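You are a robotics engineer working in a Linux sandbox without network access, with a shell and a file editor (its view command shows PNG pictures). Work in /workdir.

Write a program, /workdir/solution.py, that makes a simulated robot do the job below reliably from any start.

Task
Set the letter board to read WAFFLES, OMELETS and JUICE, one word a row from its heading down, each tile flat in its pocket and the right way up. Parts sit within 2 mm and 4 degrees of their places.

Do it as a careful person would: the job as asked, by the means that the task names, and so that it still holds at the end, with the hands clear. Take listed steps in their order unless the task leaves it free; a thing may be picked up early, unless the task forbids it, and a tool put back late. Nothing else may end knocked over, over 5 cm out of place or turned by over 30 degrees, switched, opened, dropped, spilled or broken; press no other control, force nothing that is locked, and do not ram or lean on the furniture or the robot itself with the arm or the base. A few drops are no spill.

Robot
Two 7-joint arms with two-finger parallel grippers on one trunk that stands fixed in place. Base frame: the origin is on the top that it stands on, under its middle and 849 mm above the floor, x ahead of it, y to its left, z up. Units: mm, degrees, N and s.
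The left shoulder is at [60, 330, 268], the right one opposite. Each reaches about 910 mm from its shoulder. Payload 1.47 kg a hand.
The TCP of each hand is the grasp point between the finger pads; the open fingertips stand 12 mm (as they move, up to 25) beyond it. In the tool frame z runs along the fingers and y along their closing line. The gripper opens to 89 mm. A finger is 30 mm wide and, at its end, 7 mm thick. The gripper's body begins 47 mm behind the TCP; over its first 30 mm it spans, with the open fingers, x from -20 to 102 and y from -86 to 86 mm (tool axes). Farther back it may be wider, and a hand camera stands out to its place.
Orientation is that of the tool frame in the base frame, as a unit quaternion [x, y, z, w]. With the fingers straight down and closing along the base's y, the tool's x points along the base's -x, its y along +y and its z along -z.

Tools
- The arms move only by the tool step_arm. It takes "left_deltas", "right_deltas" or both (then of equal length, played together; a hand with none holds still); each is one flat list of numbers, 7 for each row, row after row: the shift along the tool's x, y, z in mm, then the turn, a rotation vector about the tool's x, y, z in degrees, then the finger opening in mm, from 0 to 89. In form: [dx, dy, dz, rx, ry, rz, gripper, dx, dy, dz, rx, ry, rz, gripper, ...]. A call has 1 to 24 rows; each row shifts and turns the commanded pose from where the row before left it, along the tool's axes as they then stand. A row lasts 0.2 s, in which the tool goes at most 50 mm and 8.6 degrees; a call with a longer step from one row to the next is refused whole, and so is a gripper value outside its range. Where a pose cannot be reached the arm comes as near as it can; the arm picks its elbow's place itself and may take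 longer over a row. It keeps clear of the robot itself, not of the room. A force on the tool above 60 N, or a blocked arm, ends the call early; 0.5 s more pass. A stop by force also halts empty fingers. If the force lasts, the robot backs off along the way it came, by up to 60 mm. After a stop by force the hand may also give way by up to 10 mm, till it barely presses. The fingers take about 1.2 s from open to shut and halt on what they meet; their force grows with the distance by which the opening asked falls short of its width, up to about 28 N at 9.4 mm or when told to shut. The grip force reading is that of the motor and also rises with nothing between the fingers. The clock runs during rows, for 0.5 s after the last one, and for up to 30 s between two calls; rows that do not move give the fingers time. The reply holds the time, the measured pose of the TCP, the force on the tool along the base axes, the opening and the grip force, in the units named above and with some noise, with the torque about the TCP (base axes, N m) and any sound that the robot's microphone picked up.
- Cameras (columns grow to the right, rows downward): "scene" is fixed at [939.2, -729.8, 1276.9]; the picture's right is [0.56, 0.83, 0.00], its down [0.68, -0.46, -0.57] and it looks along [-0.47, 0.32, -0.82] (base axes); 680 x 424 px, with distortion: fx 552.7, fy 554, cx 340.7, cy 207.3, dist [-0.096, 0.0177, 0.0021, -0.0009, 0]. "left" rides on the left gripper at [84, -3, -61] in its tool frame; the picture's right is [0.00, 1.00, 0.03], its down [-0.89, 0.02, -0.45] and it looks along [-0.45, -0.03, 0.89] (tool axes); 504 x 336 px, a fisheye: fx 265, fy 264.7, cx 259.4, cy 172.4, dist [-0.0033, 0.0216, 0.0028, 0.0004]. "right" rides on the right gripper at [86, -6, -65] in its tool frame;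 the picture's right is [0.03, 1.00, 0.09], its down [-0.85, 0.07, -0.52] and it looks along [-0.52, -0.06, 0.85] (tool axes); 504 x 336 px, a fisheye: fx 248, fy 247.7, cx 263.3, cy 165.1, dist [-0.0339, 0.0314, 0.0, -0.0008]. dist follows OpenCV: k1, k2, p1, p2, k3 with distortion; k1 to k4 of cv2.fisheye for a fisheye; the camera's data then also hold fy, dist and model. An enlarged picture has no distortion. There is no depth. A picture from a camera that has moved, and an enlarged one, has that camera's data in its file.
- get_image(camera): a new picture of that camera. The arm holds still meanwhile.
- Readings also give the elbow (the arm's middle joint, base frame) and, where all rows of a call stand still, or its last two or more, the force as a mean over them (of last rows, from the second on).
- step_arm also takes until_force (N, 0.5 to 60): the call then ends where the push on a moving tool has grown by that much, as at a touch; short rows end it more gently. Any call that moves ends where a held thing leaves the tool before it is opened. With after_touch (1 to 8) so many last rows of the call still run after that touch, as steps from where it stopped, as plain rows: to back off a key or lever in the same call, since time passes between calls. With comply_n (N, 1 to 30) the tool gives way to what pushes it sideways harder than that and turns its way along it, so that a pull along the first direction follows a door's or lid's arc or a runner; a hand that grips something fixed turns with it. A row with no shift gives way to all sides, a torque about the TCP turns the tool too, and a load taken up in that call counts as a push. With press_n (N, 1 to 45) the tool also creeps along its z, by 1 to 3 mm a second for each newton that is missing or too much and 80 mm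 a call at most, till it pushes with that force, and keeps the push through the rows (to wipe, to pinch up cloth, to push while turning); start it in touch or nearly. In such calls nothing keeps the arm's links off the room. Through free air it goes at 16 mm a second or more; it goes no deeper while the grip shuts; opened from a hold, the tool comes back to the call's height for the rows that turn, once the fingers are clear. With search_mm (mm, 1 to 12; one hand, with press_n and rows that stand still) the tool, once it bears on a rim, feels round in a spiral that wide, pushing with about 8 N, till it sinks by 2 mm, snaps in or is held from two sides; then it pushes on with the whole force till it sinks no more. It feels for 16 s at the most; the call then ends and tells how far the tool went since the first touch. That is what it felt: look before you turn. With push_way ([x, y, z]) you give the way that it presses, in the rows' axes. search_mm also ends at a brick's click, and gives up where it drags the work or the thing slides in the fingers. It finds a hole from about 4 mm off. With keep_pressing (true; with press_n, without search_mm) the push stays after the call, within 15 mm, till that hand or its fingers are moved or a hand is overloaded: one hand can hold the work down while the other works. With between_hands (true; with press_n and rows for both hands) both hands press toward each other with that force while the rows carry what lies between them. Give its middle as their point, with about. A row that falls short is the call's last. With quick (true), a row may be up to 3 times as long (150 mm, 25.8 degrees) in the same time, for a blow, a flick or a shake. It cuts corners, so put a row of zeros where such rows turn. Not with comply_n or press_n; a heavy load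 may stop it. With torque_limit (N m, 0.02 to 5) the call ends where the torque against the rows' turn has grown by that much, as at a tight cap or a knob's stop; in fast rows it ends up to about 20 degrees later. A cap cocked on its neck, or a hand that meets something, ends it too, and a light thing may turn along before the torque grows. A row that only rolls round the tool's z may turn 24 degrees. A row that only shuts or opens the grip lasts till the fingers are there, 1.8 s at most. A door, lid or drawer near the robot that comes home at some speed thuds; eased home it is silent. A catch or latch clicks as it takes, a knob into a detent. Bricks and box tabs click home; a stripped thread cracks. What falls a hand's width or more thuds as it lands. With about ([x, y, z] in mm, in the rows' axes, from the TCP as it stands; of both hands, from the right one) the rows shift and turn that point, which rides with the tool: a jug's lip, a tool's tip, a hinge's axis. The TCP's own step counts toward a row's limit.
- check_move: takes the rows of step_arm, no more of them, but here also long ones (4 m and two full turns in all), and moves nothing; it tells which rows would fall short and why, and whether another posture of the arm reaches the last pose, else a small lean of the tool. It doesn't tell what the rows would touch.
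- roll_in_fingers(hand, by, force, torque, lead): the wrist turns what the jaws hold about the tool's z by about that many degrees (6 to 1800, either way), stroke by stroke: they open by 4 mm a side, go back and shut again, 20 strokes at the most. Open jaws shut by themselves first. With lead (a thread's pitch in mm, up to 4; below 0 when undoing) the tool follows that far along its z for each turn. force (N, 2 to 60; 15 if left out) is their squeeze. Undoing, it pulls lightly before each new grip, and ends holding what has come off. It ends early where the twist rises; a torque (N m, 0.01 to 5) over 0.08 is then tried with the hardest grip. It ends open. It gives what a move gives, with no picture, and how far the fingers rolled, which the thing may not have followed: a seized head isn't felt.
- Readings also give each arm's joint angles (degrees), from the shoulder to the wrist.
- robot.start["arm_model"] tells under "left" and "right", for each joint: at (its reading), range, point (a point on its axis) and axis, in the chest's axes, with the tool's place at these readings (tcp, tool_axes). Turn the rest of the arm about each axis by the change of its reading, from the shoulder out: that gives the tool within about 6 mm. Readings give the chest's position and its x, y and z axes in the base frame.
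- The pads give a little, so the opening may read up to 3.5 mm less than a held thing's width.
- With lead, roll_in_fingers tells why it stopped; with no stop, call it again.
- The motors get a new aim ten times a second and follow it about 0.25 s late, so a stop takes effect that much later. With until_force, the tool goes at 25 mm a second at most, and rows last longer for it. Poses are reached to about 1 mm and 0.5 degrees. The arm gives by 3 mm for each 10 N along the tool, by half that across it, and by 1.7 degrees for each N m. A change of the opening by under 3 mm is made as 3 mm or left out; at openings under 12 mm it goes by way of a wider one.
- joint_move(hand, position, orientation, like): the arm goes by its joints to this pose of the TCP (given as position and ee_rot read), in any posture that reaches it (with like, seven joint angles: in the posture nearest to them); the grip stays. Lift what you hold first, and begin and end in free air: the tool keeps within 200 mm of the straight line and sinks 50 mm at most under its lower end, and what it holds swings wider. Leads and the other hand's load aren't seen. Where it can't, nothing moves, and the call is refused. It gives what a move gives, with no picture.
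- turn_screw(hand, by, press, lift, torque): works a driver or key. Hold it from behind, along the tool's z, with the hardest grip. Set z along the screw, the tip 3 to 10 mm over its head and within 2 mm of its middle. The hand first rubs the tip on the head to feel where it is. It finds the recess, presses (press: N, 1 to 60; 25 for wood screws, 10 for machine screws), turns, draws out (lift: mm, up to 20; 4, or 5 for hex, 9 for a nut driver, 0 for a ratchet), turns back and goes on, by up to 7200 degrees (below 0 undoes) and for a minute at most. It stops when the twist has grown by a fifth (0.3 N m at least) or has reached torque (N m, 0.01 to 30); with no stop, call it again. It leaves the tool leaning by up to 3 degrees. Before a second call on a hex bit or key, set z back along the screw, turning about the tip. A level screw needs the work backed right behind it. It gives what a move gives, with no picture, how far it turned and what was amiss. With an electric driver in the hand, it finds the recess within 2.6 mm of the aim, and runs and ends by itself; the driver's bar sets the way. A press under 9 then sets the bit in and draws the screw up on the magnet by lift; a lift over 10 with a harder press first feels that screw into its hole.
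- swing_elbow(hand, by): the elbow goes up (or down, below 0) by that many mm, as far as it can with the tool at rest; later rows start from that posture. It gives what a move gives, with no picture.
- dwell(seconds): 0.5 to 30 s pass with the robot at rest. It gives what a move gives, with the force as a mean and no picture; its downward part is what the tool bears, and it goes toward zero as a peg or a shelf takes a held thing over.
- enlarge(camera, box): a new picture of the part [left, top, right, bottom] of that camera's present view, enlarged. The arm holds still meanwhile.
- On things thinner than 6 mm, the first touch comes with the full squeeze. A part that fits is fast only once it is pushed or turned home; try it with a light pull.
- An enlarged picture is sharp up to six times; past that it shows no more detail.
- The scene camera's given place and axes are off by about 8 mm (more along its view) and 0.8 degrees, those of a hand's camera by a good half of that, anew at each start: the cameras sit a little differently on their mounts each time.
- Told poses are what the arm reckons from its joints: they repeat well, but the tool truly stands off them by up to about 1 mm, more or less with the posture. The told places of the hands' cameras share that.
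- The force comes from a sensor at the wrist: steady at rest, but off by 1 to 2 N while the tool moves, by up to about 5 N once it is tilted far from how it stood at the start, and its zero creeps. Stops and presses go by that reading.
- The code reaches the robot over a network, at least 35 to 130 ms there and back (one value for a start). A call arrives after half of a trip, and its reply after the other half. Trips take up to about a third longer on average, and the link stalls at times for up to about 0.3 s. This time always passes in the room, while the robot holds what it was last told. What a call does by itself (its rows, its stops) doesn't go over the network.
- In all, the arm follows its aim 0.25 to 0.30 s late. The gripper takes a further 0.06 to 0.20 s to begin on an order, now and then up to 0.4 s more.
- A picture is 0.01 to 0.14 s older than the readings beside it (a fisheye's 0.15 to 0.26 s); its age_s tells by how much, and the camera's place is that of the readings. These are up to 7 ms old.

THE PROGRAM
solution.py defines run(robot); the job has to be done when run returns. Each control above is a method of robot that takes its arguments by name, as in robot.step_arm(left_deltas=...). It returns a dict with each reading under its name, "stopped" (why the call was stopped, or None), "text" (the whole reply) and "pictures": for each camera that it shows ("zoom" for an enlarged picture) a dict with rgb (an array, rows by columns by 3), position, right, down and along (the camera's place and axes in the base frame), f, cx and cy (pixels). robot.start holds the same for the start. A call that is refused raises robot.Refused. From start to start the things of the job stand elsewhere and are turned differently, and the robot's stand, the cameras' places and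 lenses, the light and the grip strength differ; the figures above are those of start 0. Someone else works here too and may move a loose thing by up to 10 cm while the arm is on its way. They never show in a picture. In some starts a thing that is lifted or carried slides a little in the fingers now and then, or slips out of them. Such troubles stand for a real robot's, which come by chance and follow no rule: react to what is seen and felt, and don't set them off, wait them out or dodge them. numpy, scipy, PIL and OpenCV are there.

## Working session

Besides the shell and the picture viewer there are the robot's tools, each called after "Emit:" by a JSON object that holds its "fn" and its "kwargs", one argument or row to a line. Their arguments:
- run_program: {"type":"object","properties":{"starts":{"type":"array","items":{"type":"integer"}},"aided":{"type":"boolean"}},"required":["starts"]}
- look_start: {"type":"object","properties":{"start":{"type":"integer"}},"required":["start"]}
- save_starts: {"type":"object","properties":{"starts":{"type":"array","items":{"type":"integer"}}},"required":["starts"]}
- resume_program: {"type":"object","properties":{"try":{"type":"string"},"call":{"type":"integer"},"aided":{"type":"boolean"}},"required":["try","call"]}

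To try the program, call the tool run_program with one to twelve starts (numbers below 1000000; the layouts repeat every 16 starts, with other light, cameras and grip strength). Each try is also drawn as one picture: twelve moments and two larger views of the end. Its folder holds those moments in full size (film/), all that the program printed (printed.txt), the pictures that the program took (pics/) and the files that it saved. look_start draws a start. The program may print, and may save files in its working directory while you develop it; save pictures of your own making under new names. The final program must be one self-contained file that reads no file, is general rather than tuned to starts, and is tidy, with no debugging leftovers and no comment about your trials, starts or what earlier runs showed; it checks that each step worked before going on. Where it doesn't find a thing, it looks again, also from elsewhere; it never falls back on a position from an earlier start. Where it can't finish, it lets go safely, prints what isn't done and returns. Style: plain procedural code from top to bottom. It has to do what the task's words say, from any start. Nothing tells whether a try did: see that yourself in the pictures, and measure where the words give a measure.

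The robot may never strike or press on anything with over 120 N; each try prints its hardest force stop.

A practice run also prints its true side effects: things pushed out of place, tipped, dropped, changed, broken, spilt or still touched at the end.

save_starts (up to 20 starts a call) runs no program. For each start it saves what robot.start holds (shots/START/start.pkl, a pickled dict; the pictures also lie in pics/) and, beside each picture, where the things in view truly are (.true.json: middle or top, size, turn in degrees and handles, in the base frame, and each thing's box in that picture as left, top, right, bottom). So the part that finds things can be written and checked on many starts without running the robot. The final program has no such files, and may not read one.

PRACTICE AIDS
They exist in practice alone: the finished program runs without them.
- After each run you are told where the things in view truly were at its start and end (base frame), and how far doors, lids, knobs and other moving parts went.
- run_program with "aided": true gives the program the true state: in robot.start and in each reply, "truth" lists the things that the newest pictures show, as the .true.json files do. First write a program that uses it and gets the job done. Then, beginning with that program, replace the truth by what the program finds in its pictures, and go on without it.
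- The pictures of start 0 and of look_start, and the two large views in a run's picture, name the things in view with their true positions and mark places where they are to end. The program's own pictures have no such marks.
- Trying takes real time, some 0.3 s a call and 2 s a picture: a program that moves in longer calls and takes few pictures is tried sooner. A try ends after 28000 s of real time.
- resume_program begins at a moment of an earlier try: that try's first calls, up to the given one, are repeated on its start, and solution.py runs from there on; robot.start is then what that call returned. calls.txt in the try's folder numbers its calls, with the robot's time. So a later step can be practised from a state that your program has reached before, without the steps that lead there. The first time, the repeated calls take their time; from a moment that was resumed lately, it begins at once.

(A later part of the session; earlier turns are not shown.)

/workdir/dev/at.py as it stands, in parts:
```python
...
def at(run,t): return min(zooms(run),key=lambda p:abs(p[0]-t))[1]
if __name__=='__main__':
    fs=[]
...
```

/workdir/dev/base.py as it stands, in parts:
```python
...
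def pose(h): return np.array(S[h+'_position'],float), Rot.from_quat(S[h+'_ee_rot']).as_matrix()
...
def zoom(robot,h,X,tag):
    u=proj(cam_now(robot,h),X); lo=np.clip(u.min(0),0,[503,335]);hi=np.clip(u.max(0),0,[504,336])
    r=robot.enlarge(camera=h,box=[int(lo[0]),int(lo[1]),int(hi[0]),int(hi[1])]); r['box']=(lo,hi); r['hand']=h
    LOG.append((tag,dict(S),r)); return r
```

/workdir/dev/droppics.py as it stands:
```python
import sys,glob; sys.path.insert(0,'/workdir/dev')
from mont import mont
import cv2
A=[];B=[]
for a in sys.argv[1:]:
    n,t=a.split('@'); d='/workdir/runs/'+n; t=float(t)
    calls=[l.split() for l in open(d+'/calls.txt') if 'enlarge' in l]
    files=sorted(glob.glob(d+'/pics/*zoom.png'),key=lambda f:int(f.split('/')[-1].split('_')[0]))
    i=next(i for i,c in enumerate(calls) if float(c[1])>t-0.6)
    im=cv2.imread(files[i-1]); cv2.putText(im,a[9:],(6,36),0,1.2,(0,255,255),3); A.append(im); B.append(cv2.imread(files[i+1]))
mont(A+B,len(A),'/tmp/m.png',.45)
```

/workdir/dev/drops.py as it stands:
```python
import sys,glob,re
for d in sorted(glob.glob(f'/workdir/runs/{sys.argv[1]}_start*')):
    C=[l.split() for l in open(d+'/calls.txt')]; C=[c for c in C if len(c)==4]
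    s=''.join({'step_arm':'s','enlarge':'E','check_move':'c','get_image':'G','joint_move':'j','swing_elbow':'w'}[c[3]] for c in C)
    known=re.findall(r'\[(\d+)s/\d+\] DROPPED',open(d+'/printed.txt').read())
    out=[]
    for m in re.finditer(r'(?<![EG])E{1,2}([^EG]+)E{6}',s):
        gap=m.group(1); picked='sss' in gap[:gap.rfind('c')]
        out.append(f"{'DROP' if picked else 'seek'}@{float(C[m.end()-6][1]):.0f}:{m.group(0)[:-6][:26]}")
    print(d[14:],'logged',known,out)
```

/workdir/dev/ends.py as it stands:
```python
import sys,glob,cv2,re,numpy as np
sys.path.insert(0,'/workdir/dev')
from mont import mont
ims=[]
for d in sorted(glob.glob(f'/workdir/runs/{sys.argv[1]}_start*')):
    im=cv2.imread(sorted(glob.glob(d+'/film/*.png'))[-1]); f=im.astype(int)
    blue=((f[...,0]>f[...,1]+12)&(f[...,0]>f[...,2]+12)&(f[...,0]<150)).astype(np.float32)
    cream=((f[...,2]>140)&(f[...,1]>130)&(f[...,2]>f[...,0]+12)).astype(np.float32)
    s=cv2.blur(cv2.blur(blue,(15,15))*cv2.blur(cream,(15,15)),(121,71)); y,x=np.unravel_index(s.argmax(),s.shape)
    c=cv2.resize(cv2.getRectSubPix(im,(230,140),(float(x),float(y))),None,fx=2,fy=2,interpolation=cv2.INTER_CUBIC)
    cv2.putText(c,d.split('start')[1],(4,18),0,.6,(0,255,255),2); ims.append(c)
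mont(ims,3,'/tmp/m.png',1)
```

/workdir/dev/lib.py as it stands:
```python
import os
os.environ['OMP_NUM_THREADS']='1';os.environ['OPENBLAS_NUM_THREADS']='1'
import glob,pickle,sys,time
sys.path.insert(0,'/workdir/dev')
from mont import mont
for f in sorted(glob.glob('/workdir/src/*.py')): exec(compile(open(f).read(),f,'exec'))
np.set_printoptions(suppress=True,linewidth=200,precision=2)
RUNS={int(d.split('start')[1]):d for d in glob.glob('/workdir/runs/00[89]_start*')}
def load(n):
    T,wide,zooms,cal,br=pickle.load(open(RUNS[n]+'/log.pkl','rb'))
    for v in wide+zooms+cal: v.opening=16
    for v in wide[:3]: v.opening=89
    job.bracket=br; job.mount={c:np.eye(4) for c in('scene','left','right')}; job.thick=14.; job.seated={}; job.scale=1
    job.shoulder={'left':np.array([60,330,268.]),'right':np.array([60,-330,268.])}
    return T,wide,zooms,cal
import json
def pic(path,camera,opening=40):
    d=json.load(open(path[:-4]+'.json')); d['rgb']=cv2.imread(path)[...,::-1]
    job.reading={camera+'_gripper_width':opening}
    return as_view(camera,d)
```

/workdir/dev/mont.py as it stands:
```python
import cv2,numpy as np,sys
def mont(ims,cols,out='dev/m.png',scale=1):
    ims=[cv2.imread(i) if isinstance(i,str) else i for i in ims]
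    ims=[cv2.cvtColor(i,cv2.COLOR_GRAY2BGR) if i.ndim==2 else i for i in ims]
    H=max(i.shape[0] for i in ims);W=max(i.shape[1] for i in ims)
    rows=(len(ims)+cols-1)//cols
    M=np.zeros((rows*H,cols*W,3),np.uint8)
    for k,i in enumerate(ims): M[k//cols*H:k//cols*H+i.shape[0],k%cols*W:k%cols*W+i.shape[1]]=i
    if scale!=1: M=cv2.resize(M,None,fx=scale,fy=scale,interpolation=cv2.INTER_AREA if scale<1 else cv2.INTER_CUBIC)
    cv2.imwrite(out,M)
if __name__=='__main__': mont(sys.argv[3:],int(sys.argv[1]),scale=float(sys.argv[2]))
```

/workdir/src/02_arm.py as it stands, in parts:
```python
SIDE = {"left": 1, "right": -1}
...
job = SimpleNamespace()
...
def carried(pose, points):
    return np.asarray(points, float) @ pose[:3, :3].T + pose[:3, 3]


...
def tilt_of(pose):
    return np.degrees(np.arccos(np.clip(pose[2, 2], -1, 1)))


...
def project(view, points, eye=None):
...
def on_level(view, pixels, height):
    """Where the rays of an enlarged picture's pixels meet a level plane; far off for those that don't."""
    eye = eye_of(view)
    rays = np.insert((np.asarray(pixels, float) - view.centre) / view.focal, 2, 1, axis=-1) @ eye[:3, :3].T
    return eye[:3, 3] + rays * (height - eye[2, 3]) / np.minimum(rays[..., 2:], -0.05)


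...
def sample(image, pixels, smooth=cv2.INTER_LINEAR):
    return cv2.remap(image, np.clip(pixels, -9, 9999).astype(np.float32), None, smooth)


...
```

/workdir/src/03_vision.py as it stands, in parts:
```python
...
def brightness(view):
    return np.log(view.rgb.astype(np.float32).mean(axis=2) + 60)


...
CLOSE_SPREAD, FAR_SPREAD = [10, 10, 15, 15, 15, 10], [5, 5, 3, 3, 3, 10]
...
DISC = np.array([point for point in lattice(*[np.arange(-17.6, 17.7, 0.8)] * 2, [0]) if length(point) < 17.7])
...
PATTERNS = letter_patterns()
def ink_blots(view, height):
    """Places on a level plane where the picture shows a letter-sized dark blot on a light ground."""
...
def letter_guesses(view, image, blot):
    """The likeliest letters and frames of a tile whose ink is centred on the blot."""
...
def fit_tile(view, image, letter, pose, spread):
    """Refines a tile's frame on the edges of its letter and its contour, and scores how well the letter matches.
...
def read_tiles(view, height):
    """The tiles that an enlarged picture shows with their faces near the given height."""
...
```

View /tmp/m.png

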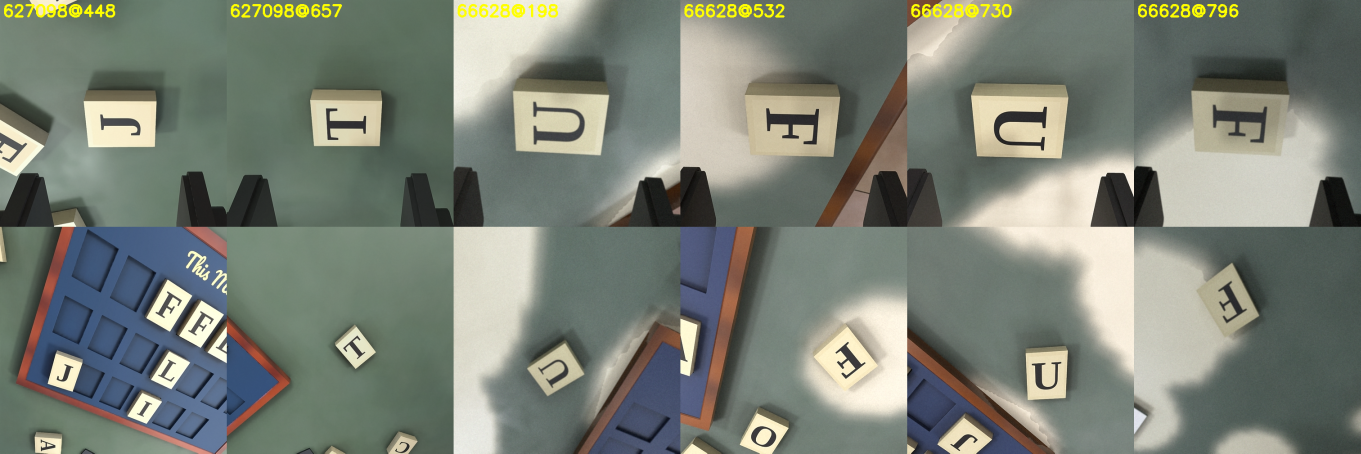

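Emit:
{"fn": "run_program", "kwargs": {
  "starts": [355552,174177,430002,698547,470704,454481,89250,268355,593813,145818,677260,627326]
}}

```text
start 355552: the program ran to its end; ended at 992 s after 802 calls; force stops 0; side effects: none; picture: runs/026_start355552/film.png
truly, at the start (base frame, mm): letter board middle [337.0, -108.0, 0.0], turned 91.0 degrees; letter tile middle [415.0, 162.0, -2.0], turned 78.0 degrees; letter tile middle [335.0, -439.0, -2.0], turned 163.0 degrees; letter tile middle [249.0, -385.0, -2.0], turned 176.0 degrees; letter tile middle [323.0, -323.0, -2.0], turned 89.0 degrees; letter tile middle [458.0, -334.0, -2.0], turned -39.0 degrees; letter tile middle [331.0, 211.0, -2.0], turned -159.0 degrees; letter tile middle [416.0, -507.0, -2.0], turned 11.0 degrees; letter tile middle [444.0, -431.0, -2.0], turned 164.0 degrees; letter tile middle [338.0, 96.0, -2.0], turned 178.0 degrees; letter tile middle [390.0, -357.0, -2.0], turned -12.0 degrees; letter tile middle [194.0, 120.0, -2.0], turned -167.0 degrees; letter tile middle [224.0, 217.0, -2.0], turned 119.0 degrees; letter tile middle [565.0, -390.0, -2.0], turned 25.0 degrees; letter tile middle [514.0, 146.0, -2.0], turned 98.0 degrees; letter tile middle [506.0, 75.0, -2.0], turned 164.0 degrees
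truly, at the end (base frame, mm): letter board middle [336.0, -109.0, 0.0], turned 91.0 degrees; letter tile middle [295.0, -237.0, 9.0], turned 91.0 degrees; letter tile middle [295.0, -195.0, 9.0], turned 90.0 degrees; letter tile middle [294.0, -109.0, 9.0], turned 90.0 degrees; letter tile middle [294.0, -152.0, 9.0], turned 91.0 degrees; letter tile middle [294.0, -66.0, 9.0], turned 91.0 degrees; letter tile middle [351.0, -66.0, 9.0], turned 90.0 degrees; letter tile middle [351.0, 19.0, 9.0], turned 90.0 degrees; letter tile middle [354.0, -236.0, 9.0], turned 90.0 degrees; letter tile middle [353.0, -194.0, 9.0], turned 91.0 degrees; letter tile middle [293.0, -24.0, 9.0], turned 91.0 degrees; letter tile middle [352.0, -108.0, 9.0], turned 91.0 degrees; letter tile middle [353.0, -151.0, 9.0], turned 91.0 degrees; letter tile middle [351.0, -23.0, 9.0], turned 91.0 degrees; letter tile middle [292.0, 19.0, 9.0], turned 91.0 degrees; letter tile middle [411.0, -193.0, 9.0], turned 90.0 degrees
The board reads WAFFLES, OMELETS, JUICE

start 174177: the program ran to its end; ended at 1012 s after 769 calls; force stops 0; side effects: none; picture: runs/026_start174177/film.png
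truly, at the start (base frame, mm): letter board middle [368.0, -51.0, 0.0], turned 99.0 degrees; letter tile middle [171.0, -261.0, -2.0], turned -127.0 degrees; letter tile middle [381.0, -392.0, -2.0], turned 170.0 degrees; letter tile middle [624.0, 151.0, -2.0], turned -120.0 degrees; letter tile middle [640.0, -343.0, -2.0], turned -75.0 degrees; letter tile middle [466.0, -263.0, -2.0], turned -74.0 degrees; letter tile middle [459.0, 313.0, -2.0], turned -76.0 degrees; letter tile middle [106.0, 238.0, -2.0], turned -104.0 degrees; letter tile middle [196.0, 200.0, -2.0], turned 23.0 degrees; letter tile middle [438.0, 459.0, -2.0], turned 102.0 degrees; letter tile middle [363.0, -297.0, -2.0], turned 122.0 degrees; letter tile middle [546.0, -327.0, -2.0], turned -158.0 degrees; letter tile middle [254.0, 335.0, -2.0], turned -61.0 degrees; letter tile middle [609.0, -260.0, -2.0], turned 27.0 degrees; letter tile middle [163.0, -7.0, -2.0], turned -175.0 degrees; letter tile middle [472.0, 220.0, -2.0], turned 98.0 degrees
truly, at the end (base frame, mm): letter board middle [369.0, -51.0, 0.0], turned 99.0 degrees; letter tile middle [345.0, -205.0, 10.0], turned 100.0 degrees; letter tile middle [336.0, -155.0, 10.0], turned 99.0 degrees; letter tile middle [328.0, -108.0, 10.0], turned 99.0 degrees; letter tile middle [320.0, -58.0, 10.0], turned 99.0 degrees; letter tile middle [312.0, -10.0, 10.0], turned 99.0 degrees; letter tile middle [437.0, 60.0, 10.0], turned 99.0 degrees; letter tile middle [362.0, 98.0, 10.0], turned 99.0 degrees; letter tile middle [411.0, -194.0, 10.0], turned 100.0 degrees; letter tile middle [402.0, -145.0, 10.0], turned 99.0 degrees; letter tile middle [395.0, -96.0, 10.0], turned 99.0 degrees; letter tile middle [387.0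, -47.0, 10.0], turned 99.0 degrees; letter tile middle [304.0, 38.0, 10.0], turned 99.0 degrees; letter tile middle [370.0, 50.0, 10.0], turned 99.0 degrees; letter tile middle [296.0, 88.0, 10.0], turned 99.0 degrees; letter tile middle [469.0, -134.0, 10.0], turned 99.0 degrees
The board reads WAFFLES, OMELETS, JUICE

start 430002: the program ran to its end; ended at 1016 s after 753 calls; force stops 0; side effects: none; picture: runs/026_start430002/film.png
truly, at the start (base frame, mm): letter board middle [379.0, 217.0, 3.0], turned -101.0 degrees; letter tile middle [133.0, 460.0, 2.0], turned -51.0 degrees; letter tile middle [191.0, -44.0, 2.0], turned 68.0 degrees; letter tile middle [107.0, 143.0, 2.0], turned -21.0 degrees; letter tile middle [492.0, -37.0, 2.0], turned -89.0 degrees; letter tile middle [106.0, 40.0, 2.0], turned 72.0 degrees; letter tile middle [442.0, 500.0, 2.0], turned -2.0 degrees; letter tile middle [215.0, 442.0, 2.0], turned -75.0 degrees; letter tile middle [577.0, 281.0, 2.0], turned -22.0 degrees; letter tile middle [308.0, -162.0, 2.0], turned 35.0 degrees; letter tile middle [312.0, 542.0, 2.0], turned -13.0 degrees; letter tile middle [447.0, -127.0, 2.0], turned -119.0 degrees; letter tile middle [251.0, -212.0, 2.0], turned -86.0 degrees; letter tile middle [338.0, 438.0, 2.0], turned 167.0 degrees; letter tile middle [385.0, 523.0, 2.0], turned 2.0 degrees; letter tile middle [300.0, -9.0, 2.0], turned -35.0 degrees
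truly, at the end (base frame, mm): letter board middle [379.0, 217.0, 3.0], turned -101.0 degrees; letter tile middle [448.0, 339.0, 12.0], turned -101.0 degrees; letter tile middle [439.0, 295.0, 12.0], turned -100.0 degrees; letter tile middle [423.0, 208.0, 12.0], turned -101.0 degrees; letter tile middle [431.0, 252.0, 12.0], turned -101.0 degrees; letter tile middle [414.0, 165.0, 12.0], turned -101.0 degrees; letter tile middle [371.0, 263.0, 12.0], turned -100.0 degrees; letter tile middle [337.0, 89.0, 12.0], turned -101.0 degrees; letter tile middle [389.0, 350.0, 12.0], turned -101.0 degrees; letter tile middle [380.0, 306.0, 12.0], turned -101.0 degrees; letter tile middle [354.0, 176.0, 12.0], turned -100.0 degrees; letter tile middle [363.0, 219.0, 12.0], turned -101.0 degrees; letter tile middle [287.0, 144.0, 12.0], turned -101.0 degrees; letter tile middle [346.0, 132.0, 12.0], turned -101.0 degrees; letter tile middle [397.0, 78.0, 12.0], turned -101.0 degrees; letter tile middle [321.0, 318.0, 12.0], turned -101.0 degrees
The board reads WAFFLES, OMELETS, JUICE

start 698547: the program ran to its end; ended at 884 s after 690 calls; force stops 0; side effects: none; picture: runs/026_start698547/film.png
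truly, at the start (base frame, mm): letter board middle [399.0, 1.0, 6.0], turned 90.0 degrees; letter tile middle [526.0, -408.0, 4.0], turned 83.0 degrees; letter tile middle [422.0, 348.0, 4.0], turned -146.0 degrees; letter tile middle [683.0, -245.0, 4.0], turned 83.0 degrees; letter tile middle [354.0, 433.0, 4.0], turned 11.0 degrees; letter tile middle [294.0, 304.0, 4.0], turned -64.0 degrees; letter tile middle [386.0, -211.0, 4.0], turned 93.0 degrees; letter tile middle [402.0, 227.0, 4.0], turned -54.0 degrees; letter tile middle [384.0, -387.0, 4.0], turned -144.0 degrees; letter tile middle [269.0, -266.0, 4.0], turned -78.0 degrees; letter tile middle [622.0, 320.0, 4.0], turned 142.0 degrees; letter tile middle [555.0, -280.0, 4.0], turned -79.0 degrees; letter tile middle [220.0, 198.0, 4.0], turned 53.0 degrees; letter tile middle [401.0, -299.0, 4.0], turned 8.0 degrees; letter tile middle [465.0, -232.0, 4.0], turned -27.0 degrees; letter tile middle [535.0, 313.0, 4.0], turned 46.0 degrees
truly, at the end (base frame, mm): letter board middle [399.0, 1.0, 6.0], turned 90.0 degrees; letter tile middle [355.0, -133.0, 17.0], turned 90.0 degrees; letter tile middle [354.0, -88.0, 17.0], turned 90.0 degrees; letter tile middle [354.0, -43.0, 17.0], turned 90.0 degrees; letter tile middle [354.0, 1.0, 17.0], turned 90.0 degrees; letter tile middle [354.0, 46.0, 17.0], turned 90.0 degrees; letter tile middle [415.0, -43.0, 17.0], turned 90.0 degrees; letter tile middle [354.0, 135.0, 17.0], turned 90.0 degrees; letter tile middle [416.0, -133.0, 17.0], turned 90.0 degrees; letter tile middle [415.0, -89.0, 17.0], turned 90.0 degrees; letter tile middle [476.0, 91.0, 17.0], turned 90.0 degrees; letter tile middle [415.0, 1.0, 17.0], turned 90.0 degrees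; letter tile middle [354.0, 91.0, 17.0], turned 90.0 degrees; letter tile middle [415.0, 91.0, 17.0], turned 90.0 degrees; letter tile middle [415.0, 136.0, 17.0], turned 90.0 degrees; letter tile middle [476.0, -89.0, 17.0], turned 90.0 degrees
The board reads WAFFLES, OMELETS, JUICE

start 470704: the program ran to its end; ended at 980 s after 705 calls; force stops 0; side effects: none; picture: runs/026_start470704/film.png
truly, at the start (base frame, mm): letter board middle [337.0, -108.0, 0.0], turned 91.0 degrees; letter tile middle [415.0, 162.0, -2.0], turned 78.0 degrees; letter tile middle [335.0, -439.0, -2.0], turned 163.0 degrees; letter tile middle [249.0, -385.0, -2.0], turned 176.0 degrees; letter tile middle [323.0, -323.0, -2.0], turned 89.0 degrees; letter tile middle [458.0, -334.0, -2.0], turned -39.0 degrees; letter tile middle [331.0, 211.0, -2.0], turned -159.0 degrees; letter tile middle [416.0, -507.0, -2.0], turned 11.0 degrees; letter tile middle [444.0, -431.0, -2.0], turned 164.0 degrees; letter tile middle [338.0, 96.0, -2.0], turned 178.0 degrees; letter tile middle [390.0, -357.0, -2.0], turned -12.0 degrees; letter tile middle [194.0, 120.0, -2.0], turned -167.0 degrees; letter tile middle [224.0, 217.0, -2.0], turned 119.0 degrees; letter tile middle [565.0, -390.0, -2.0], turned 25.0 degrees; letter tile middle [514.0, 146.0, -2.0], turned 98.0 degrees; letter tile middle [506.0, 75.0, -2.0], turned 164.0 degrees
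truly, at the end (base frame, mm): letter board middle [336.0, -108.0, 0.0], turned 91.0 degrees; letter tile middle [295.0, -236.0, 9.0], turned 91.0 degrees; letter tile middle [294.0, -193.0, 9.0], turned 90.0 degrees; letter tile middle [294.0, -108.0, 9.0], turned 91.0 degrees; letter tile middle [294.0, -151.0, 9.0], turned 91.0 degrees; letter tile middle [294.0, -65.0, 9.0], turned 90.0 degrees; letter tile middle [351.0, -65.0, 9.0], turned 91.0 degrees; letter tile middle [350.0, 20.0, 9.0], turned 92.0 degrees; letter tile middle [353.0, -236.0, 9.0], turned 90.0 degrees; letter tile middle [353.0, -193.0, 9.0], turned 90.0 degrees; letter tile middle [293.0, -24.0, 9.0], turned 91.0 degrees; letter tile middle [352.0, -108.0, 9.0], turned 90.0 degrees; letter tile middle [352.0, -151.0, 9.0], turned 92.0 degrees; letter tile middle [351.0, -22.0, 9.0], turned 90.0 degrees; letter tile middle [292.0, 20.0, 9.0], turned 91.0 degrees; letter tile middle [411.0, -192.0, 9.0], turned 91.0 degrees
The board reads WAFFLES, OMELETS, JUICE

start 454481: the program ran to its end; ended at 1006 s after 739 calls; force stops 0; side effects: none; picture: runs/026_start454481/film.png
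truly, at the start (base frame, mm): letter board middle [368.0, -51.0, 0.0], turned 99.0 degrees; letter tile middle [171.0, -261.0, -2.0], turned -127.0 degrees; letter tile middle [381.0, -392.0, -2.0], turned 170.0 degrees; letter tile middle [624.0, 151.0, -2.0], turned -120.0 degrees; letter tile middle [640.0, -343.0, -2.0], turned -75.0 degrees; letter tile middle [466.0, -263.0, -2.0], turned -74.0 degrees; letter tile middle [459.0, 313.0, -2.0], turned -76.0 degrees; letter tile middle [106.0, 238.0, -2.0], turned -104.0 degrees; letter tile middle [196.0, 200.0, -2.0], turned 23.0 degrees; letter tile middle [438.0, 459.0, -2.0], turned 102.0 degrees; letter tile middle [363.0, -297.0, -2.0], turned 122.0 degrees; letter tile middle [546.0, -327.0, -2.0], turned -158.0 degrees; letter tile middle [254.0, 335.0, -2.0], turned -61.0 degrees; letter tile middle [609.0, -260.0, -2.0], turned 27.0 degrees; letter tile middle [163.0, -7.0, -2.0], turned -175.0 degrees; letter tile middle [472.0, 220.0, -2.0], turned 98.0 degrees
truly, at the end (base frame, mm): letter board middle [368.0, -51.0, 0.0], turned 99.0 degrees; letter tile middle [344.0, -205.0, 10.0], turned 100.0 degrees; letter tile middle [336.0, -155.0, 10.0], turned 99.0 degrees; letter tile middle [320.0, -58.0, 10.0], turned 99.0 degrees; letter tile middle [328.0, -107.0, 10.0], turned 100.0 degrees; letter tile middle [312.0, -10.0, 10.0], turned 99.0 degrees; letter tile middle [437.0, 60.0, 10.0], turned 99.0 degrees; letter tile middle [362.0, 98.0, 10.0], turned 99.0 degrees; letter tile middle [411.0, -194.0, 10.0], turned 100.0 degrees; letter tile middle [403.0, -145.0, 10.0], turned 99.0 degrees; letter tile middle [304.0, 38.0, 10.0], turned 99.0 degrees; letter tile middle [387.0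, -47.0, 10.0], turned 99.0 degrees; letter tile middle [378.0, 1.0, 10.0], turned 99.0 degrees; letter tile middle [370.0, 50.0, 10.0], turned 99.0 degrees; letter tile middle [296.0, 88.0, 10.0], turned 99.0 degrees; letter tile middle [469.0, -134.0, 10.0], turned 100.0 degrees
The board reads WAFFLES, OMELETS, JUICE

start 89250: the program ran to its end; ended at 1017 s after 715 calls; force stops 0; side effects: none; picture: runs/026_start89250/film.png
truly, at the start (base frame, mm): letter board middle [379.0, 217.0, 3.0], turned -101.0 degrees; letter tile middle [133.0, 460.0, 2.0], turned -51.0 degrees; letter tile middle [191.0, -44.0, 2.0], turned 68.0 degrees; letter tile middle [107.0, 143.0, 2.0], turned -21.0 degrees; letter tile middle [492.0, -37.0, 2.0], turned -89.0 degrees; letter tile middle [106.0, 40.0, 2.0], turned 72.0 degrees; letter tile middle [442.0, 500.0, 2.0], turned -2.0 degrees; letter tile middle [215.0, 442.0, 2.0], turned -75.0 degrees; letter tile middle [577.0, 281.0, 2.0], turned -22.0 degrees; letter tile middle [308.0, -162.0, 2.0], turned 35.0 degrees; letter tile middle [312.0, 542.0, 2.0], turned -13.0 degrees; letter tile middle [447.0, -127.0, 2.0], turned -119.0 degrees; letter tile middle [251.0, -212.0, 2.0], turned -86.0 degrees; letter tile middle [338.0, 438.0, 2.0], turned 167.0 degrees; letter tile middle [385.0, 523.0, 2.0], turned 2.0 degrees; letter tile middle [300.0, -9.0, 2.0], turned -35.0 degrees
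truly, at the end (base frame, mm): letter board middle [378.0, 217.0, 3.0], turned -101.0 degrees; letter tile middle [447.0, 339.0, 12.0], turned -101.0 degrees; letter tile middle [439.0, 295.0, 12.0], turned -101.0 degrees; letter tile middle [421.0, 208.0, 12.0], turned -100.0 degrees; letter tile middle [430.0, 251.0, 12.0], turned -102.0 degrees; letter tile middle [413.0, 165.0, 12.0], turned -101.0 degrees; letter tile middle [371.0, 264.0, 12.0], turned -101.0 degrees; letter tile middle [336.0, 90.0, 12.0], turned -101.0 degrees; letter tile middle [389.0, 350.0, 12.0], turned -101.0 degrees; letter tile middle [379.0, 307.0, 12.0], turned -101.0 degrees; letter tile middle [353.0, 177.0, 12.0], turned -101.0 degrees; letter tile middle [362.0, 220.0, 12.0], turned -102.0 degrees; letter tile middle [286.0, 145.0, 12.0], turned -102.0 degrees; letter tile middle [345.0, 133.0, 12.0], turned -101.0 degrees; letter tile middle [395.0, 78.0, 12.0], turned -102.0 degrees; letter tile middle [321.0, 319.0, 12.0], turned -101.0 degrees
The board reads WAFFLES, OMELETS, JUICE

start 268355: the program ran to its end; ended at 895 s after 699 calls; force stops 0; side effects: none; picture: runs/026_start268355/film.png
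truly, at the start (base frame, mm): letter board middle [399.0, 1.0, 6.0], turned 90.0 degrees; letter tile middle [526.0, -408.0, 4.0], turned 83.0 degrees; letter tile middle [422.0, 348.0, 4.0], turned -146.0 degrees; letter tile middle [683.0, -245.0, 4.0], turned 83.0 degrees; letter tile middle [354.0, 433.0, 4.0], turned 11.0 degrees; letter tile middle [294.0, 304.0, 4.0], turned -64.0 degrees; letter tile middle [386.0, -211.0, 4.0], turned 93.0 degrees; letter tile middle [402.0, 227.0, 4.0], turned -54.0 degrees; letter tile middle [384.0, -387.0, 4.0], turned -144.0 degrees; letter tile middle [269.0, -266.0, 4.0], turned -78.0 degrees; letter tile middle [622.0, 320.0, 4.0], turned 142.0 degrees; letter tile middle [555.0, -280.0, 4.0], turned -79.0 degrees; letter tile middle [220.0, 198.0, 4.0], turned 53.0 degrees; letter tile middle [401.0, -299.0, 4.0], turned 8.0 degrees; letter tile middle [465.0, -232.0, 4.0], turned -27.0 degrees; letter tile middle [535.0, 313.0, 4.0], turned 46.0 degrees
truly, at the end (base frame, mm): letter board middle [399.0, 1.0, 6.0], turned 90.0 degrees; letter tile middle [355.0, -133.0, 17.0], turned 90.0 degrees; letter tile middle [355.0, -88.0, 17.0], turned 90.0 degrees; letter tile middle [354.0, -43.0, 17.0], turned 90.0 degrees; letter tile middle [354.0, 1.0, 17.0], turned 90.0 degrees; letter tile middle [354.0, 45.0, 17.0], turned 90.0 degrees; letter tile middle [415.0, -44.0, 17.0], turned 90.0 degrees; letter tile middle [354.0, 136.0, 17.0], turned 90.0 degrees; letter tile middle [416.0, -133.0, 17.0], turned 90.0 degrees; letter tile middle [416.0, -89.0, 17.0], turned 90.0 degrees; letter tile middle [477.0, 91.0, 17.0], turned 90.0 degrees; letter tile middle [415.0, 1.0, 17.0], turned 90.0 degrees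; letter tile middle [354.0, 91.0, 17.0], turned 90.0 degrees; letter tile middle [415.0, 91.0, 17.0], turned 90.0 degrees; letter tile middle [415.0, 135.0, 17.0], turned 90.0 degrees; letter tile middle [476.0, -89.0, 17.0], turned 90.0 degrees
The board reads WAFFLES, OMELETS, JUICE

start 593813: the program ran to its end; ended at 968 s after 754 calls; force stops 0; side effects: none; picture: runs/026_start593813/film.png
truly, at the start (base frame, mm): letter board middle [278.0, -21.0, 1.0], turned 83.0 degrees; letter tile middle [345.0, -290.0, 0.0], turned -29.0 degrees; letter tile middle [654.0, -275.0, 0.0], turned -70.0 degrees; letter tile middle [234.0, -265.0, 0.0], turned -13.0 degrees; letter tile middle [213.0, -335.0, 0.0], turned -119.0 degrees; letter tile middle [292.0, 358.0, 0.0], turned -50.0 degrees; letter tile middle [478.0, 273.0, 0.0], turned -51.0 degrees; letter tile middle [408.0, -344.0, 0.0], turned -43.0 degrees; letter tile middle [286.0, 196.0, 0.0], turned 153.0 degrees; letter tile middle [381.0, -235.0, 0.0], turned 105.0 degrees; letter tile middle [312.0, -228.0, 0.0], turned 108.0 degrees; letter tile middle [157.0, -260.0, 0.0], turned 172.0 degrees; letter tile middle [451.0, -148.0, 0.0], turned -14.0 degrees; letter tile middle [321.0, 268.0, 0.0], turned -153.0 degrees; letter tile middle [444.0, 442.0, 0.0], turned -146.0 degrees; letter tile middle [185.0, 331.0, 0.0], turned 63.0 degrees
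truly, at the end (base frame, mm): letter board middle [278.0, -22.0, 1.0], turned 83.0 degrees; letter tile middle [223.0, -136.0, 10.0], turned 83.0 degrees; letter tile middle [229.0, -96.0, 10.0], turned 83.0 degrees; letter tile middle [233.0, -56.0, 10.0], turned 83.0 degrees; letter tile middle [238.0, -16.0, 10.0], turned 83.0 degrees; letter tile middle [244.0, 23.0, 10.0], turned 83.0 degrees; letter tile middle [356.0, 49.0, 10.0], turned 83.0 degrees; letter tile middle [308.0, 96.0, 10.0], turned 83.0 degrees; letter tile middle [277.0, -143.0, 10.0], turned 83.0 degrees; letter tile middle [282.0, -103.0, 10.0], turned 82.0 degrees; letter tile middle [287.0, -63.0, 10.0], turned 83.0 degrees; letter tile middle [293.0, -23.0, 10.0], turned 83.0 degrees; letter tile middle [248.0, 63.0, 10.0], turned 83.0 degrees; letter tile middle [303.0, 56.0, 10.0], turned 82.0 degrees; letter tile middle [254.0, 103.0, 10.0], turned 82.0 degrees; letter tile middle [337.0, -109.0, 10.0], turned 83.0 degrees
The board reads WAFFLES, OMELETS, JUICE

start 145818: the program ran to its end; ended at 983 s after 708 calls; force stops 0; side effects: none; picture: runs/026_start145818/film.png
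truly, at the start (base frame, mm): letter board middle [315.0, 397.0, 5.0], turned -78.0 degrees; letter tile middle [213.0, 662.0, 4.0], turned -170.0 degrees; letter tile middle [123.0, 444.0, 4.0], turned -150.0 degrees; letter tile middle [548.0, 242.0, 4.0], turned -58.0 degrees; letter tile middle [111.0, 564.0, 4.0], turned -26.0 degrees; letter tile middle [344.0, 160.0, 4.0], turned 90.0 degrees; letter tile middle [286.0, 601.0, 4.0], turned -55.0 degrees; letter tile middle [48.0, 591.0, 4.0], turned -54.0 degrees; letter tile middle [108.0, 244.0, 4.0], turned -155.0 degrees; letter tile middle [366.0, 599.0, 4.0], turned 0.0 degrees; letter tile middle [114.0, 682.0, 4.0], turned -152.0 degrees; letter tile middle [504.0, 318.0, 4.0], turned -44.0 degrees; letter tile middle [417.0, 196.0, 4.0], turned -70.0 degrees; letter tile middle [231.0, 109.0, 4.0], turned -75.0 degrees; letter tile middle [173.0, 596.0, 4.0], turned -58.0 degrees; letter tile middle [289.0, 665.0, 4.0], turned 166.0 degrees
truly, at the end (base frame, mm): letter board middle [309.0, 394.0, 5.0], turned -78.0 degrees; letter tile middle [323.0, 515.0, 13.0], turned -78.0 degrees; letter tile middle [331.0, 477.0, 13.0], turned -78.0 degrees; letter tile middle [339.0, 439.0, 13.0], turned -78.0 degrees; letter tile middle [347.0, 402.0, 13.0], turned -78.0 degrees; letter tile middle [296.0, 391.0, 13.0], turned -78.0 degrees; letter tile middle [288.0, 428.0, 13.0], turned -78.0 degrees; letter tile middle [320.0, 278.0, 13.0], turned -78.0 degrees; letter tile middle [271.0, 504.0, 13.0], turned -79.0 degrees; letter tile middle [280.0, 466.0, 13.0], turned -78.0 degrees; letter tile middle [260.0, 305.0, 13.0], turned -78.0 degrees; letter tile middle [355.0, 364.0, 13.0], turned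 -78.0 degrees; letter tile middle [303.0, 353.0, 13.0], turned -78.0 degrees; letter tile middle [312.0, 315.0, 13.0], turned -78.0 degrees; letter tile middle [371.0, 289.0, 13.0], turned -78.0 degrees; letter tile middle [229.0, 456.0, 13.0], turned -78.0 degrees
The board reads WAFFLES, OMELETS, JUICE

start 677260: the program ran to its end; ended at 1036 s after 751 calls; force stops 0; side effects: none; picture: runs/026_start677260/film.png
truly, at the start (base frame, mm): letter board middle [368.0, 22.0, 2.0], turned 95.0 degrees; letter tile middle [280.0, -186.0, 1.0], turned 177.0 degrees; letter tile middle [81.0, -169.0, 1.0], turned 65.0 degrees; letter tile middle [569.0, -43.0, 1.0], turned 98.0 degrees; letter tile middle [451.0, 249.0, 1.0], turned 81.0 degrees; letter tile middle [538.0, -316.0, 1.0], turned 112.0 degrees; letter tile middle [433.0, -214.0, 1.0], turned -174.0 degrees; letter tile middle [576.0, 117.0, 1.0], turned -122.0 degrees; letter tile middle [344.0, -307.0, 1.0], turned -154.0 degrees; letter tile middle [147.0, 202.0, 1.0], turned 93.0 degrees; letter tile middle [422.0, -316.0, 1.0], turned -11.0 degrees; letter tile middle [187.0, 108.0, 1.0], turned -69.0 degrees; letter tile middle [551.0, 268.0, 1.0], turned -35.0 degrees; letter tile middle [332.0, -237.0, 1.0], turned 166.0 degrees; letter tile middle [499.0, -268.0, 1.0], turned -101.0 degrees; letter tile middle [283.0, 220.0, 1.0], turned -81.0 degrees
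truly, at the end (base frame, mm): letter board middle [366.0, 19.0, 2.0], turned 95.0 degrees; letter tile middle [335.0, -114.0, 10.0], turned 95.0 degrees; letter tile middle [330.0, -71.0, 10.0], turned 95.0 degrees; letter tile middle [327.0, -28.0, 10.0], turned 95.0 degrees; letter tile middle [323.0, 15.0, 10.0], turned 95.0 degrees; letter tile middle [381.0, 20.0, 10.0], turned 96.0 degrees; letter tile middle [385.0, -23.0, 10.0], turned 95.0 degrees; letter tile middle [311.0, 146.0, 10.0], turned 95.0 degrees; letter tile middle [394.0, -109.0, 10.0], turned 95.0 degrees; letter tile middle [390.0, -66.0, 10.0], turned 95.0 degrees; letter tile middle [432.0, 112.0, 10.0], turned 95.0 degrees; letter tile middle [319.0, 59.0, 10.0], turned 94.0 degrees; letter tile middle [377.0, 64.0, 10.0], turned 96.0 degrees; letter tile middle [374.0, 107.0, 10.0], turned 95.0 degrees; letter tile middle [370.0, 151.0, 10.0], turned 96.0 degrees; letter tile middle [448.0, -60.0, 10.0], turned 95.0 degrees
The board reads WAFFLES, OMELETS, JUICE

start 627326: the program ran to its end; ended at 1029 s after 773 calls; force stops 0; side effects: none; picture: runs/026_start627326/film.png
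truly, at the start (base frame, mm): letter board middle [339.0, 68.0, 4.0], turned 10.0 degrees; letter tile middle [563.0, -103.0, 3.0], turned 64.0 degrees; letter tile middle [133.0, -155.0, 3.0], turned -63.0 degrees; letter tile middle [627.0, 215.0, 3.0], turned 17.0 degrees; letter tile middle [744.0, 25.0, 3.0], turned -53.0 degrees; letter tile middle [110.0, -225.0, 3.0], turned 57.0 degrees; letter tile middle [140.0, 41.0, 3.0], turned 157.0 degrees; letter tile middle [641.0, -76.0, 3.0], turned 118.0 degrees; letter tile middle [297.0, -191.0, 3.0], turned 71.0 degrees; letter tile middle [558.0, -19.0, 3.0], turned 24.0 degrees; letter tile middle [283.0, -127.0, 3.0], turned -71.0 degrees; letter tile middle [544.0, 121.0, 3.0], turned -68.0 degrees; letter tile middle [91.0, -18.0, 3.0], turned 25.0 degrees; letter tile middle [380.0, 229.0, 3.0], turned 37.0 degrees; letter tile middle [634.0, 17.0, 3.0], turned 149.0 degrees; letter tile middle [6.0, -78.0, 3.0], turned 91.0 degrees
truly, at the end (base frame, mm): letter board middle [337.0, 70.0, 4.0], turned 10.0 degrees; letter tile middle [209.0, 90.0, 14.0], turned 9.0 degrees; letter tile middle [250.0, 97.0, 14.0], turned 10.0 degrees; letter tile middle [290.0, 103.0, 14.0], turned 10.0 degrees; letter tile middle [331.0, 110.0, 14.0], turned 10.0 degrees; letter tile middle [340.0, 55.0, 14.0], turned 10.0 degrees; letter tile middle [299.0, 49.0, 14.0], turned 10.0 degrees; letter tile middle [461.0, 76.0, 14.0], turned 10.0 degrees; letter tile middle [219.0, 35.0, 14.0], turned 10.0 degrees; letter tile middle [259.0, 41.0, 14.0], turned 10.0 degrees; letter tile middle [411.0, 124.0, 14.0], turned 10.0 degrees; letter tile middle [371.0, 117.0, 14.0], turned 10.0 degrees; letter tile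 middle [381.0, 62.0, 14.0], turned 10.0 degrees; letter tile middle [420.0, 69.0, 14.0], turned 10.0 degrees; letter tile middle [452.0, 132.0, 14.0], turned 10.0 degrees; letter tile middle [269.0, -13.0, 14.0], turned 10.0 degrees
The board reads WAFFLES, OMELETS, JUICE
```

```bash
cd /workdir && python dev/ends.py 026; python dev/drops.py 026; md5sum solution.py dev/final_025.py runs/026_start627326/solution.py
```

```text
026_start145818 logged [] ['seek@251:Ecsss']
026_start174177 logged [] ['seek@492:Ecsss']
026_start268355 logged [] []
026_start355552 logged [] ['seek@268:Ecsss', 'seek@826:Ecss', 'seek@839:Ecss', 'seek@863:Ecss', 'seek@873:Ecss', 'seek@884:Ecss']
026_start430002 logged [] ['seek@280:Ecsss', 'DROP@681:Ecssssscscsss']
026_start454481 logged [] ['seek@271:Ecsss']
026_start470704 logged [] ['seek@250:Ecsss']
026_start593813 logged [] ['DROP@549:Ecssssscscsss']
026_start627326 logged [] ['seek@891:Ecss']
026_start677260 logged [] ['seek@525:Ecsss']
026_start698547 logged [] []
026_start89250 logged [] []
6df0b1b86eeacbfdc965710f4e3bff57  solution.py
6df0b1b86eeacbfdc965710f4e3bff57  dev/final_025.py
6df0b1b86eeacbfdc965710f4e3bff57  runs/026_start627326/solution.py
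```

View /tmp/m.png

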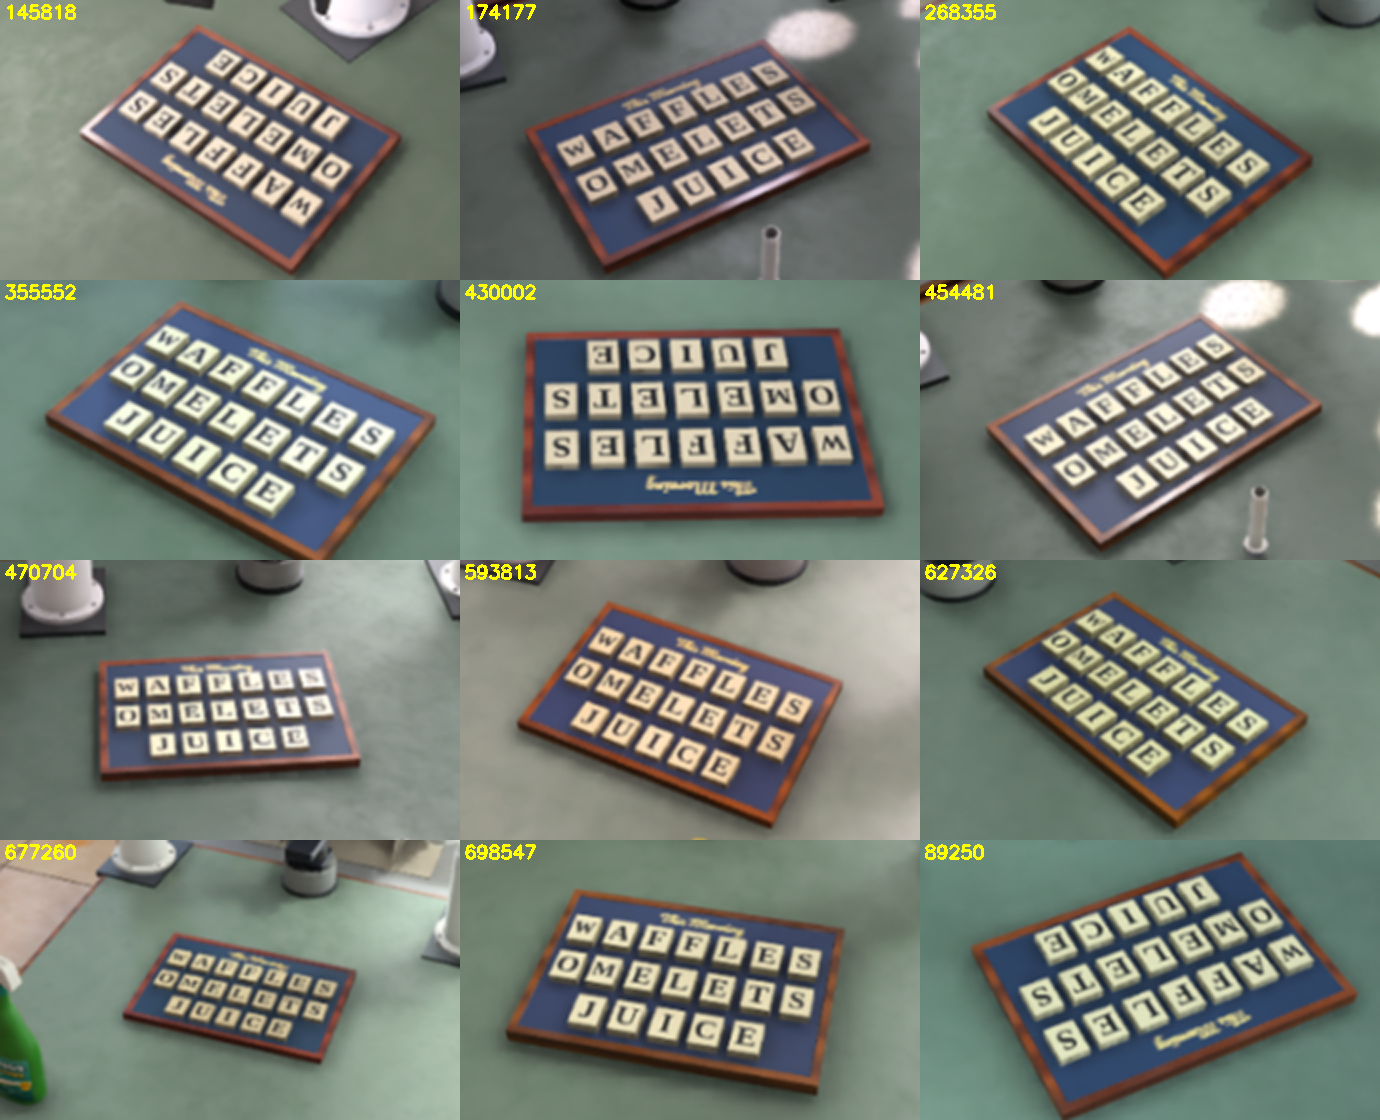

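```bash
cd /workdir && python dev/droppics.py 026_start355552@826 026_start355552@839 026_start355552@863 026_start355552@884 026_start627326@891 026_start430002@681 026_start593813@549
```

```text
(no output)
```

View /tmp/m.png

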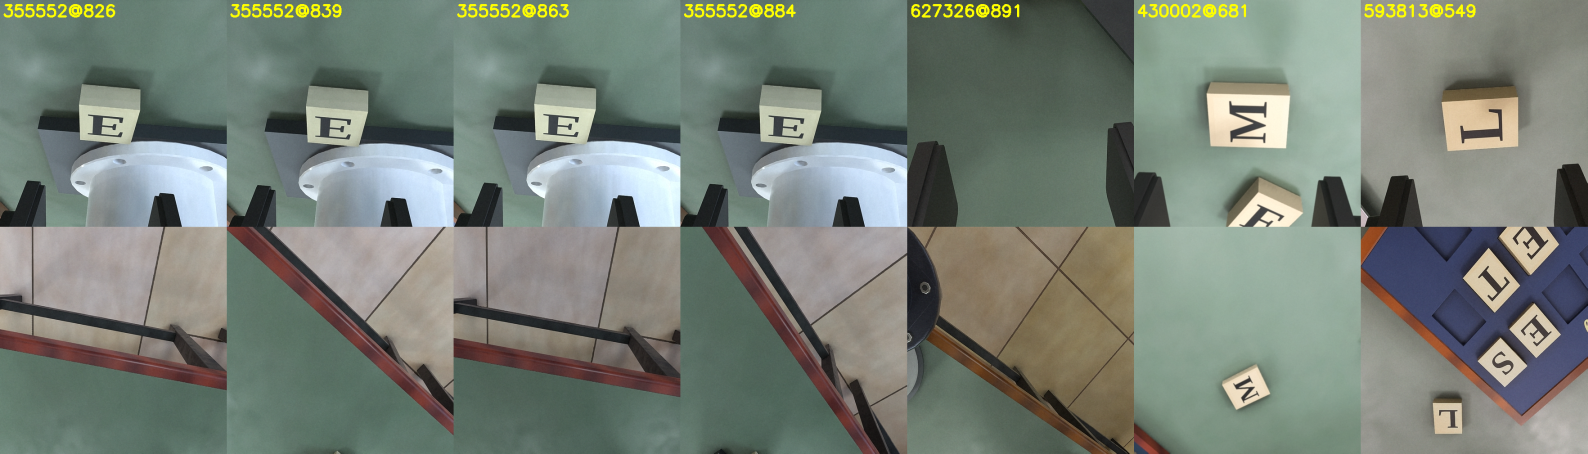

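```bash
cd /workdir && cat > dev/lean.py <<'E'
from lib import *
def picfor(d,t,k=-1):
    calls=[l.split() for l in open(d+'/calls.txt') if 'enlarge' in l]
    files=sorted(glob.glob(d+'/pics/*zoom.png'),key=lambda f:int(f.split('/')[-1].split('_')[0]))
    return files[next(i for i,c in enumerate(calls) if float(c[1])>t-0.6)+k]
L=pickle.load(open('/workdir/runs/024_start2000/log.pkl','rb')); S=[l for l in L if l[0]=='survey'][0][1]; vars(job).update(S); job.mount={h:np.eye(4) for h in SIDE}
if __name__=='__main__':
  for t in (826,839,863,873,884):
    v=pic(picfor('/workdir/runs/026_start355552',t),'right',50); im=brightness(v)
    for ch in (0,1,-1,2):
        h=job.table+job.thick*(1+ch); out=[]
        for blot in ink_blots(v,h):
            out.append([(l,round(f.match,2),round(f.share,2),round(tilt_of(f.pose))) for l,p in letter_guesses(v,im,blot) for f in [fit_tile(v,im,l,p,CLOSE_SPREAD)]])
        print(t,ch,re.sub(r'np.float\d+','',str(out)) if (re:=__import__('re')) else '')
E
cd dev && python lean.py | cut -c1-200; grep -h -E "take E \[ *(9|10)[0-9]?\.[0-9] +-4" ../runs/024_start2000/printed.txt ../runs/024_start3008/printed.txt | cut -c1-170
```

```text
826 0 [[('F', (0.89), (0.7), 2)], []]
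826 1 [[], []]
826 -1 [[('F', (0.89), (0.78), 2)], []]
826 2 [[]]
839 0 [[('F', (0.89), (0.81), 1), ('E', (0.99), (0.97), 0)], []]
839 1 [[], []]
839 -1 [[('F', (0.89), (0.78), 1), ('E', (0.99), (0.97), 0)], []]
839 2 [[]]
863 0 [[('E', (0.99), (0.97), 0)], []]
863 1 [[], []]
863 -1 [[('E', (0.99), (0.97), 0), ('F', (0.89), (0.84), 1)], []]
863 2 [[]]
873 0 [[('F', (0.89), (0.74), 1), ('E', (0.99), (0.98), 0)], []]
873 1 [[], []]
873 -1 [[('E', (0.99), (0.98), 0), ('F', (0.89), (0.85), 1)], []]
873 2 [[]]
884 0 [[('E', (0.99), (0.98), 0)], []]
884 1 [[], []]
884 -1 [[('E', (0.99), (0.98), 0)], []]
884 2 [[]]
[864s/1142] take E [  97.3 -412.     6.4    0.     0.   178.5] right grip [  0.  19.  17.  90. -30.   0.] 31 44 pocket None cost 262 nope 0 [-52. -36. -34. 172. -13.  70.
[803s/1125] take E [  96.9 -412.5    6.     0.     0.   178.5] right grip [  0.  19.  16.  90. -30.   0.] 31 44 pocket None cost 260 nope 0 [-34. -47. -57. 170. -28.  76.
```

```bash
cd /workdir && cat > dev/lean2.py <<'E'
from lean import *
for t in (826,839,863):
    v=pic(picfor('/workdir/runs/026_start355552',t),'right',50); im=brightness(v); row=[]
    for dh in (-15,-7,0,4,8,15):
        h=job.table+job.thick+dh
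        for blot in ink_blots(v,h)[:1]:
            patch=-sample(im,project(v,blot+DISC*job.scale)[None])[0]; patch-=patch.mean(); sc={}
            for l,p in PATTERNS.items():
                sp=p.masks@patch**2-(p.masks@patch)**2/p.masks.sum(1); sc[l]=(p.looks@patch/np.sqrt(sp)).max()
            b=max(sc,key=sc.get); row.append(f"{dh}: E {sc['E']:.2f} {b} {sc[b]:.2f}")
    print(t,' | '.join(row))
h=job.table+job.thick; v=pic(picfor('/workdir/runs/026_start355552',839),'right',50)
tile=read_tiles(v,h)[0]; c=carried(tile.pose,PATTERNS['E'].centre*job.scale); print(h,tile.pose[:3,3],on_level(v,project(v,c),h),ink_blots(v,h),tile.zoom)
E
cd dev && python lean2.py
```

```text
826 -15: E 0.39 F 0.66 | -7: E 0.35 F 0.69 | 0: E 0.34 F 0.59 | 4: E 0.35 F 0.52 | 8: E 0.30 F 0.41 | 15: E 0.36 F 0.41
839 -15: E 0.62 E 0.62 | -7: E 0.42 F 0.78 | 0: E 0.65 F 0.70 | 4: E 0.59 E 0.59 | 8: E 0.40 L 0.47 | 15: E 0.10 L 0.29
863 -15: E 0.63 E 0.63 | -7: E 0.85 E 0.85 | 0: E 0.86 E 0.86 | 4: E 0.62 E 0.62 | 8: E 0.38 L 0.51 | 15: E 0.10 L 0.29
5.590183367382085 [  97.87 -406.07    1.86] [  99.66 -412.14    5.59] [array([  99.89, -413.46,    5.59]), array([  92.15, -446.05,    5.59])] 4.2490493916377545
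```

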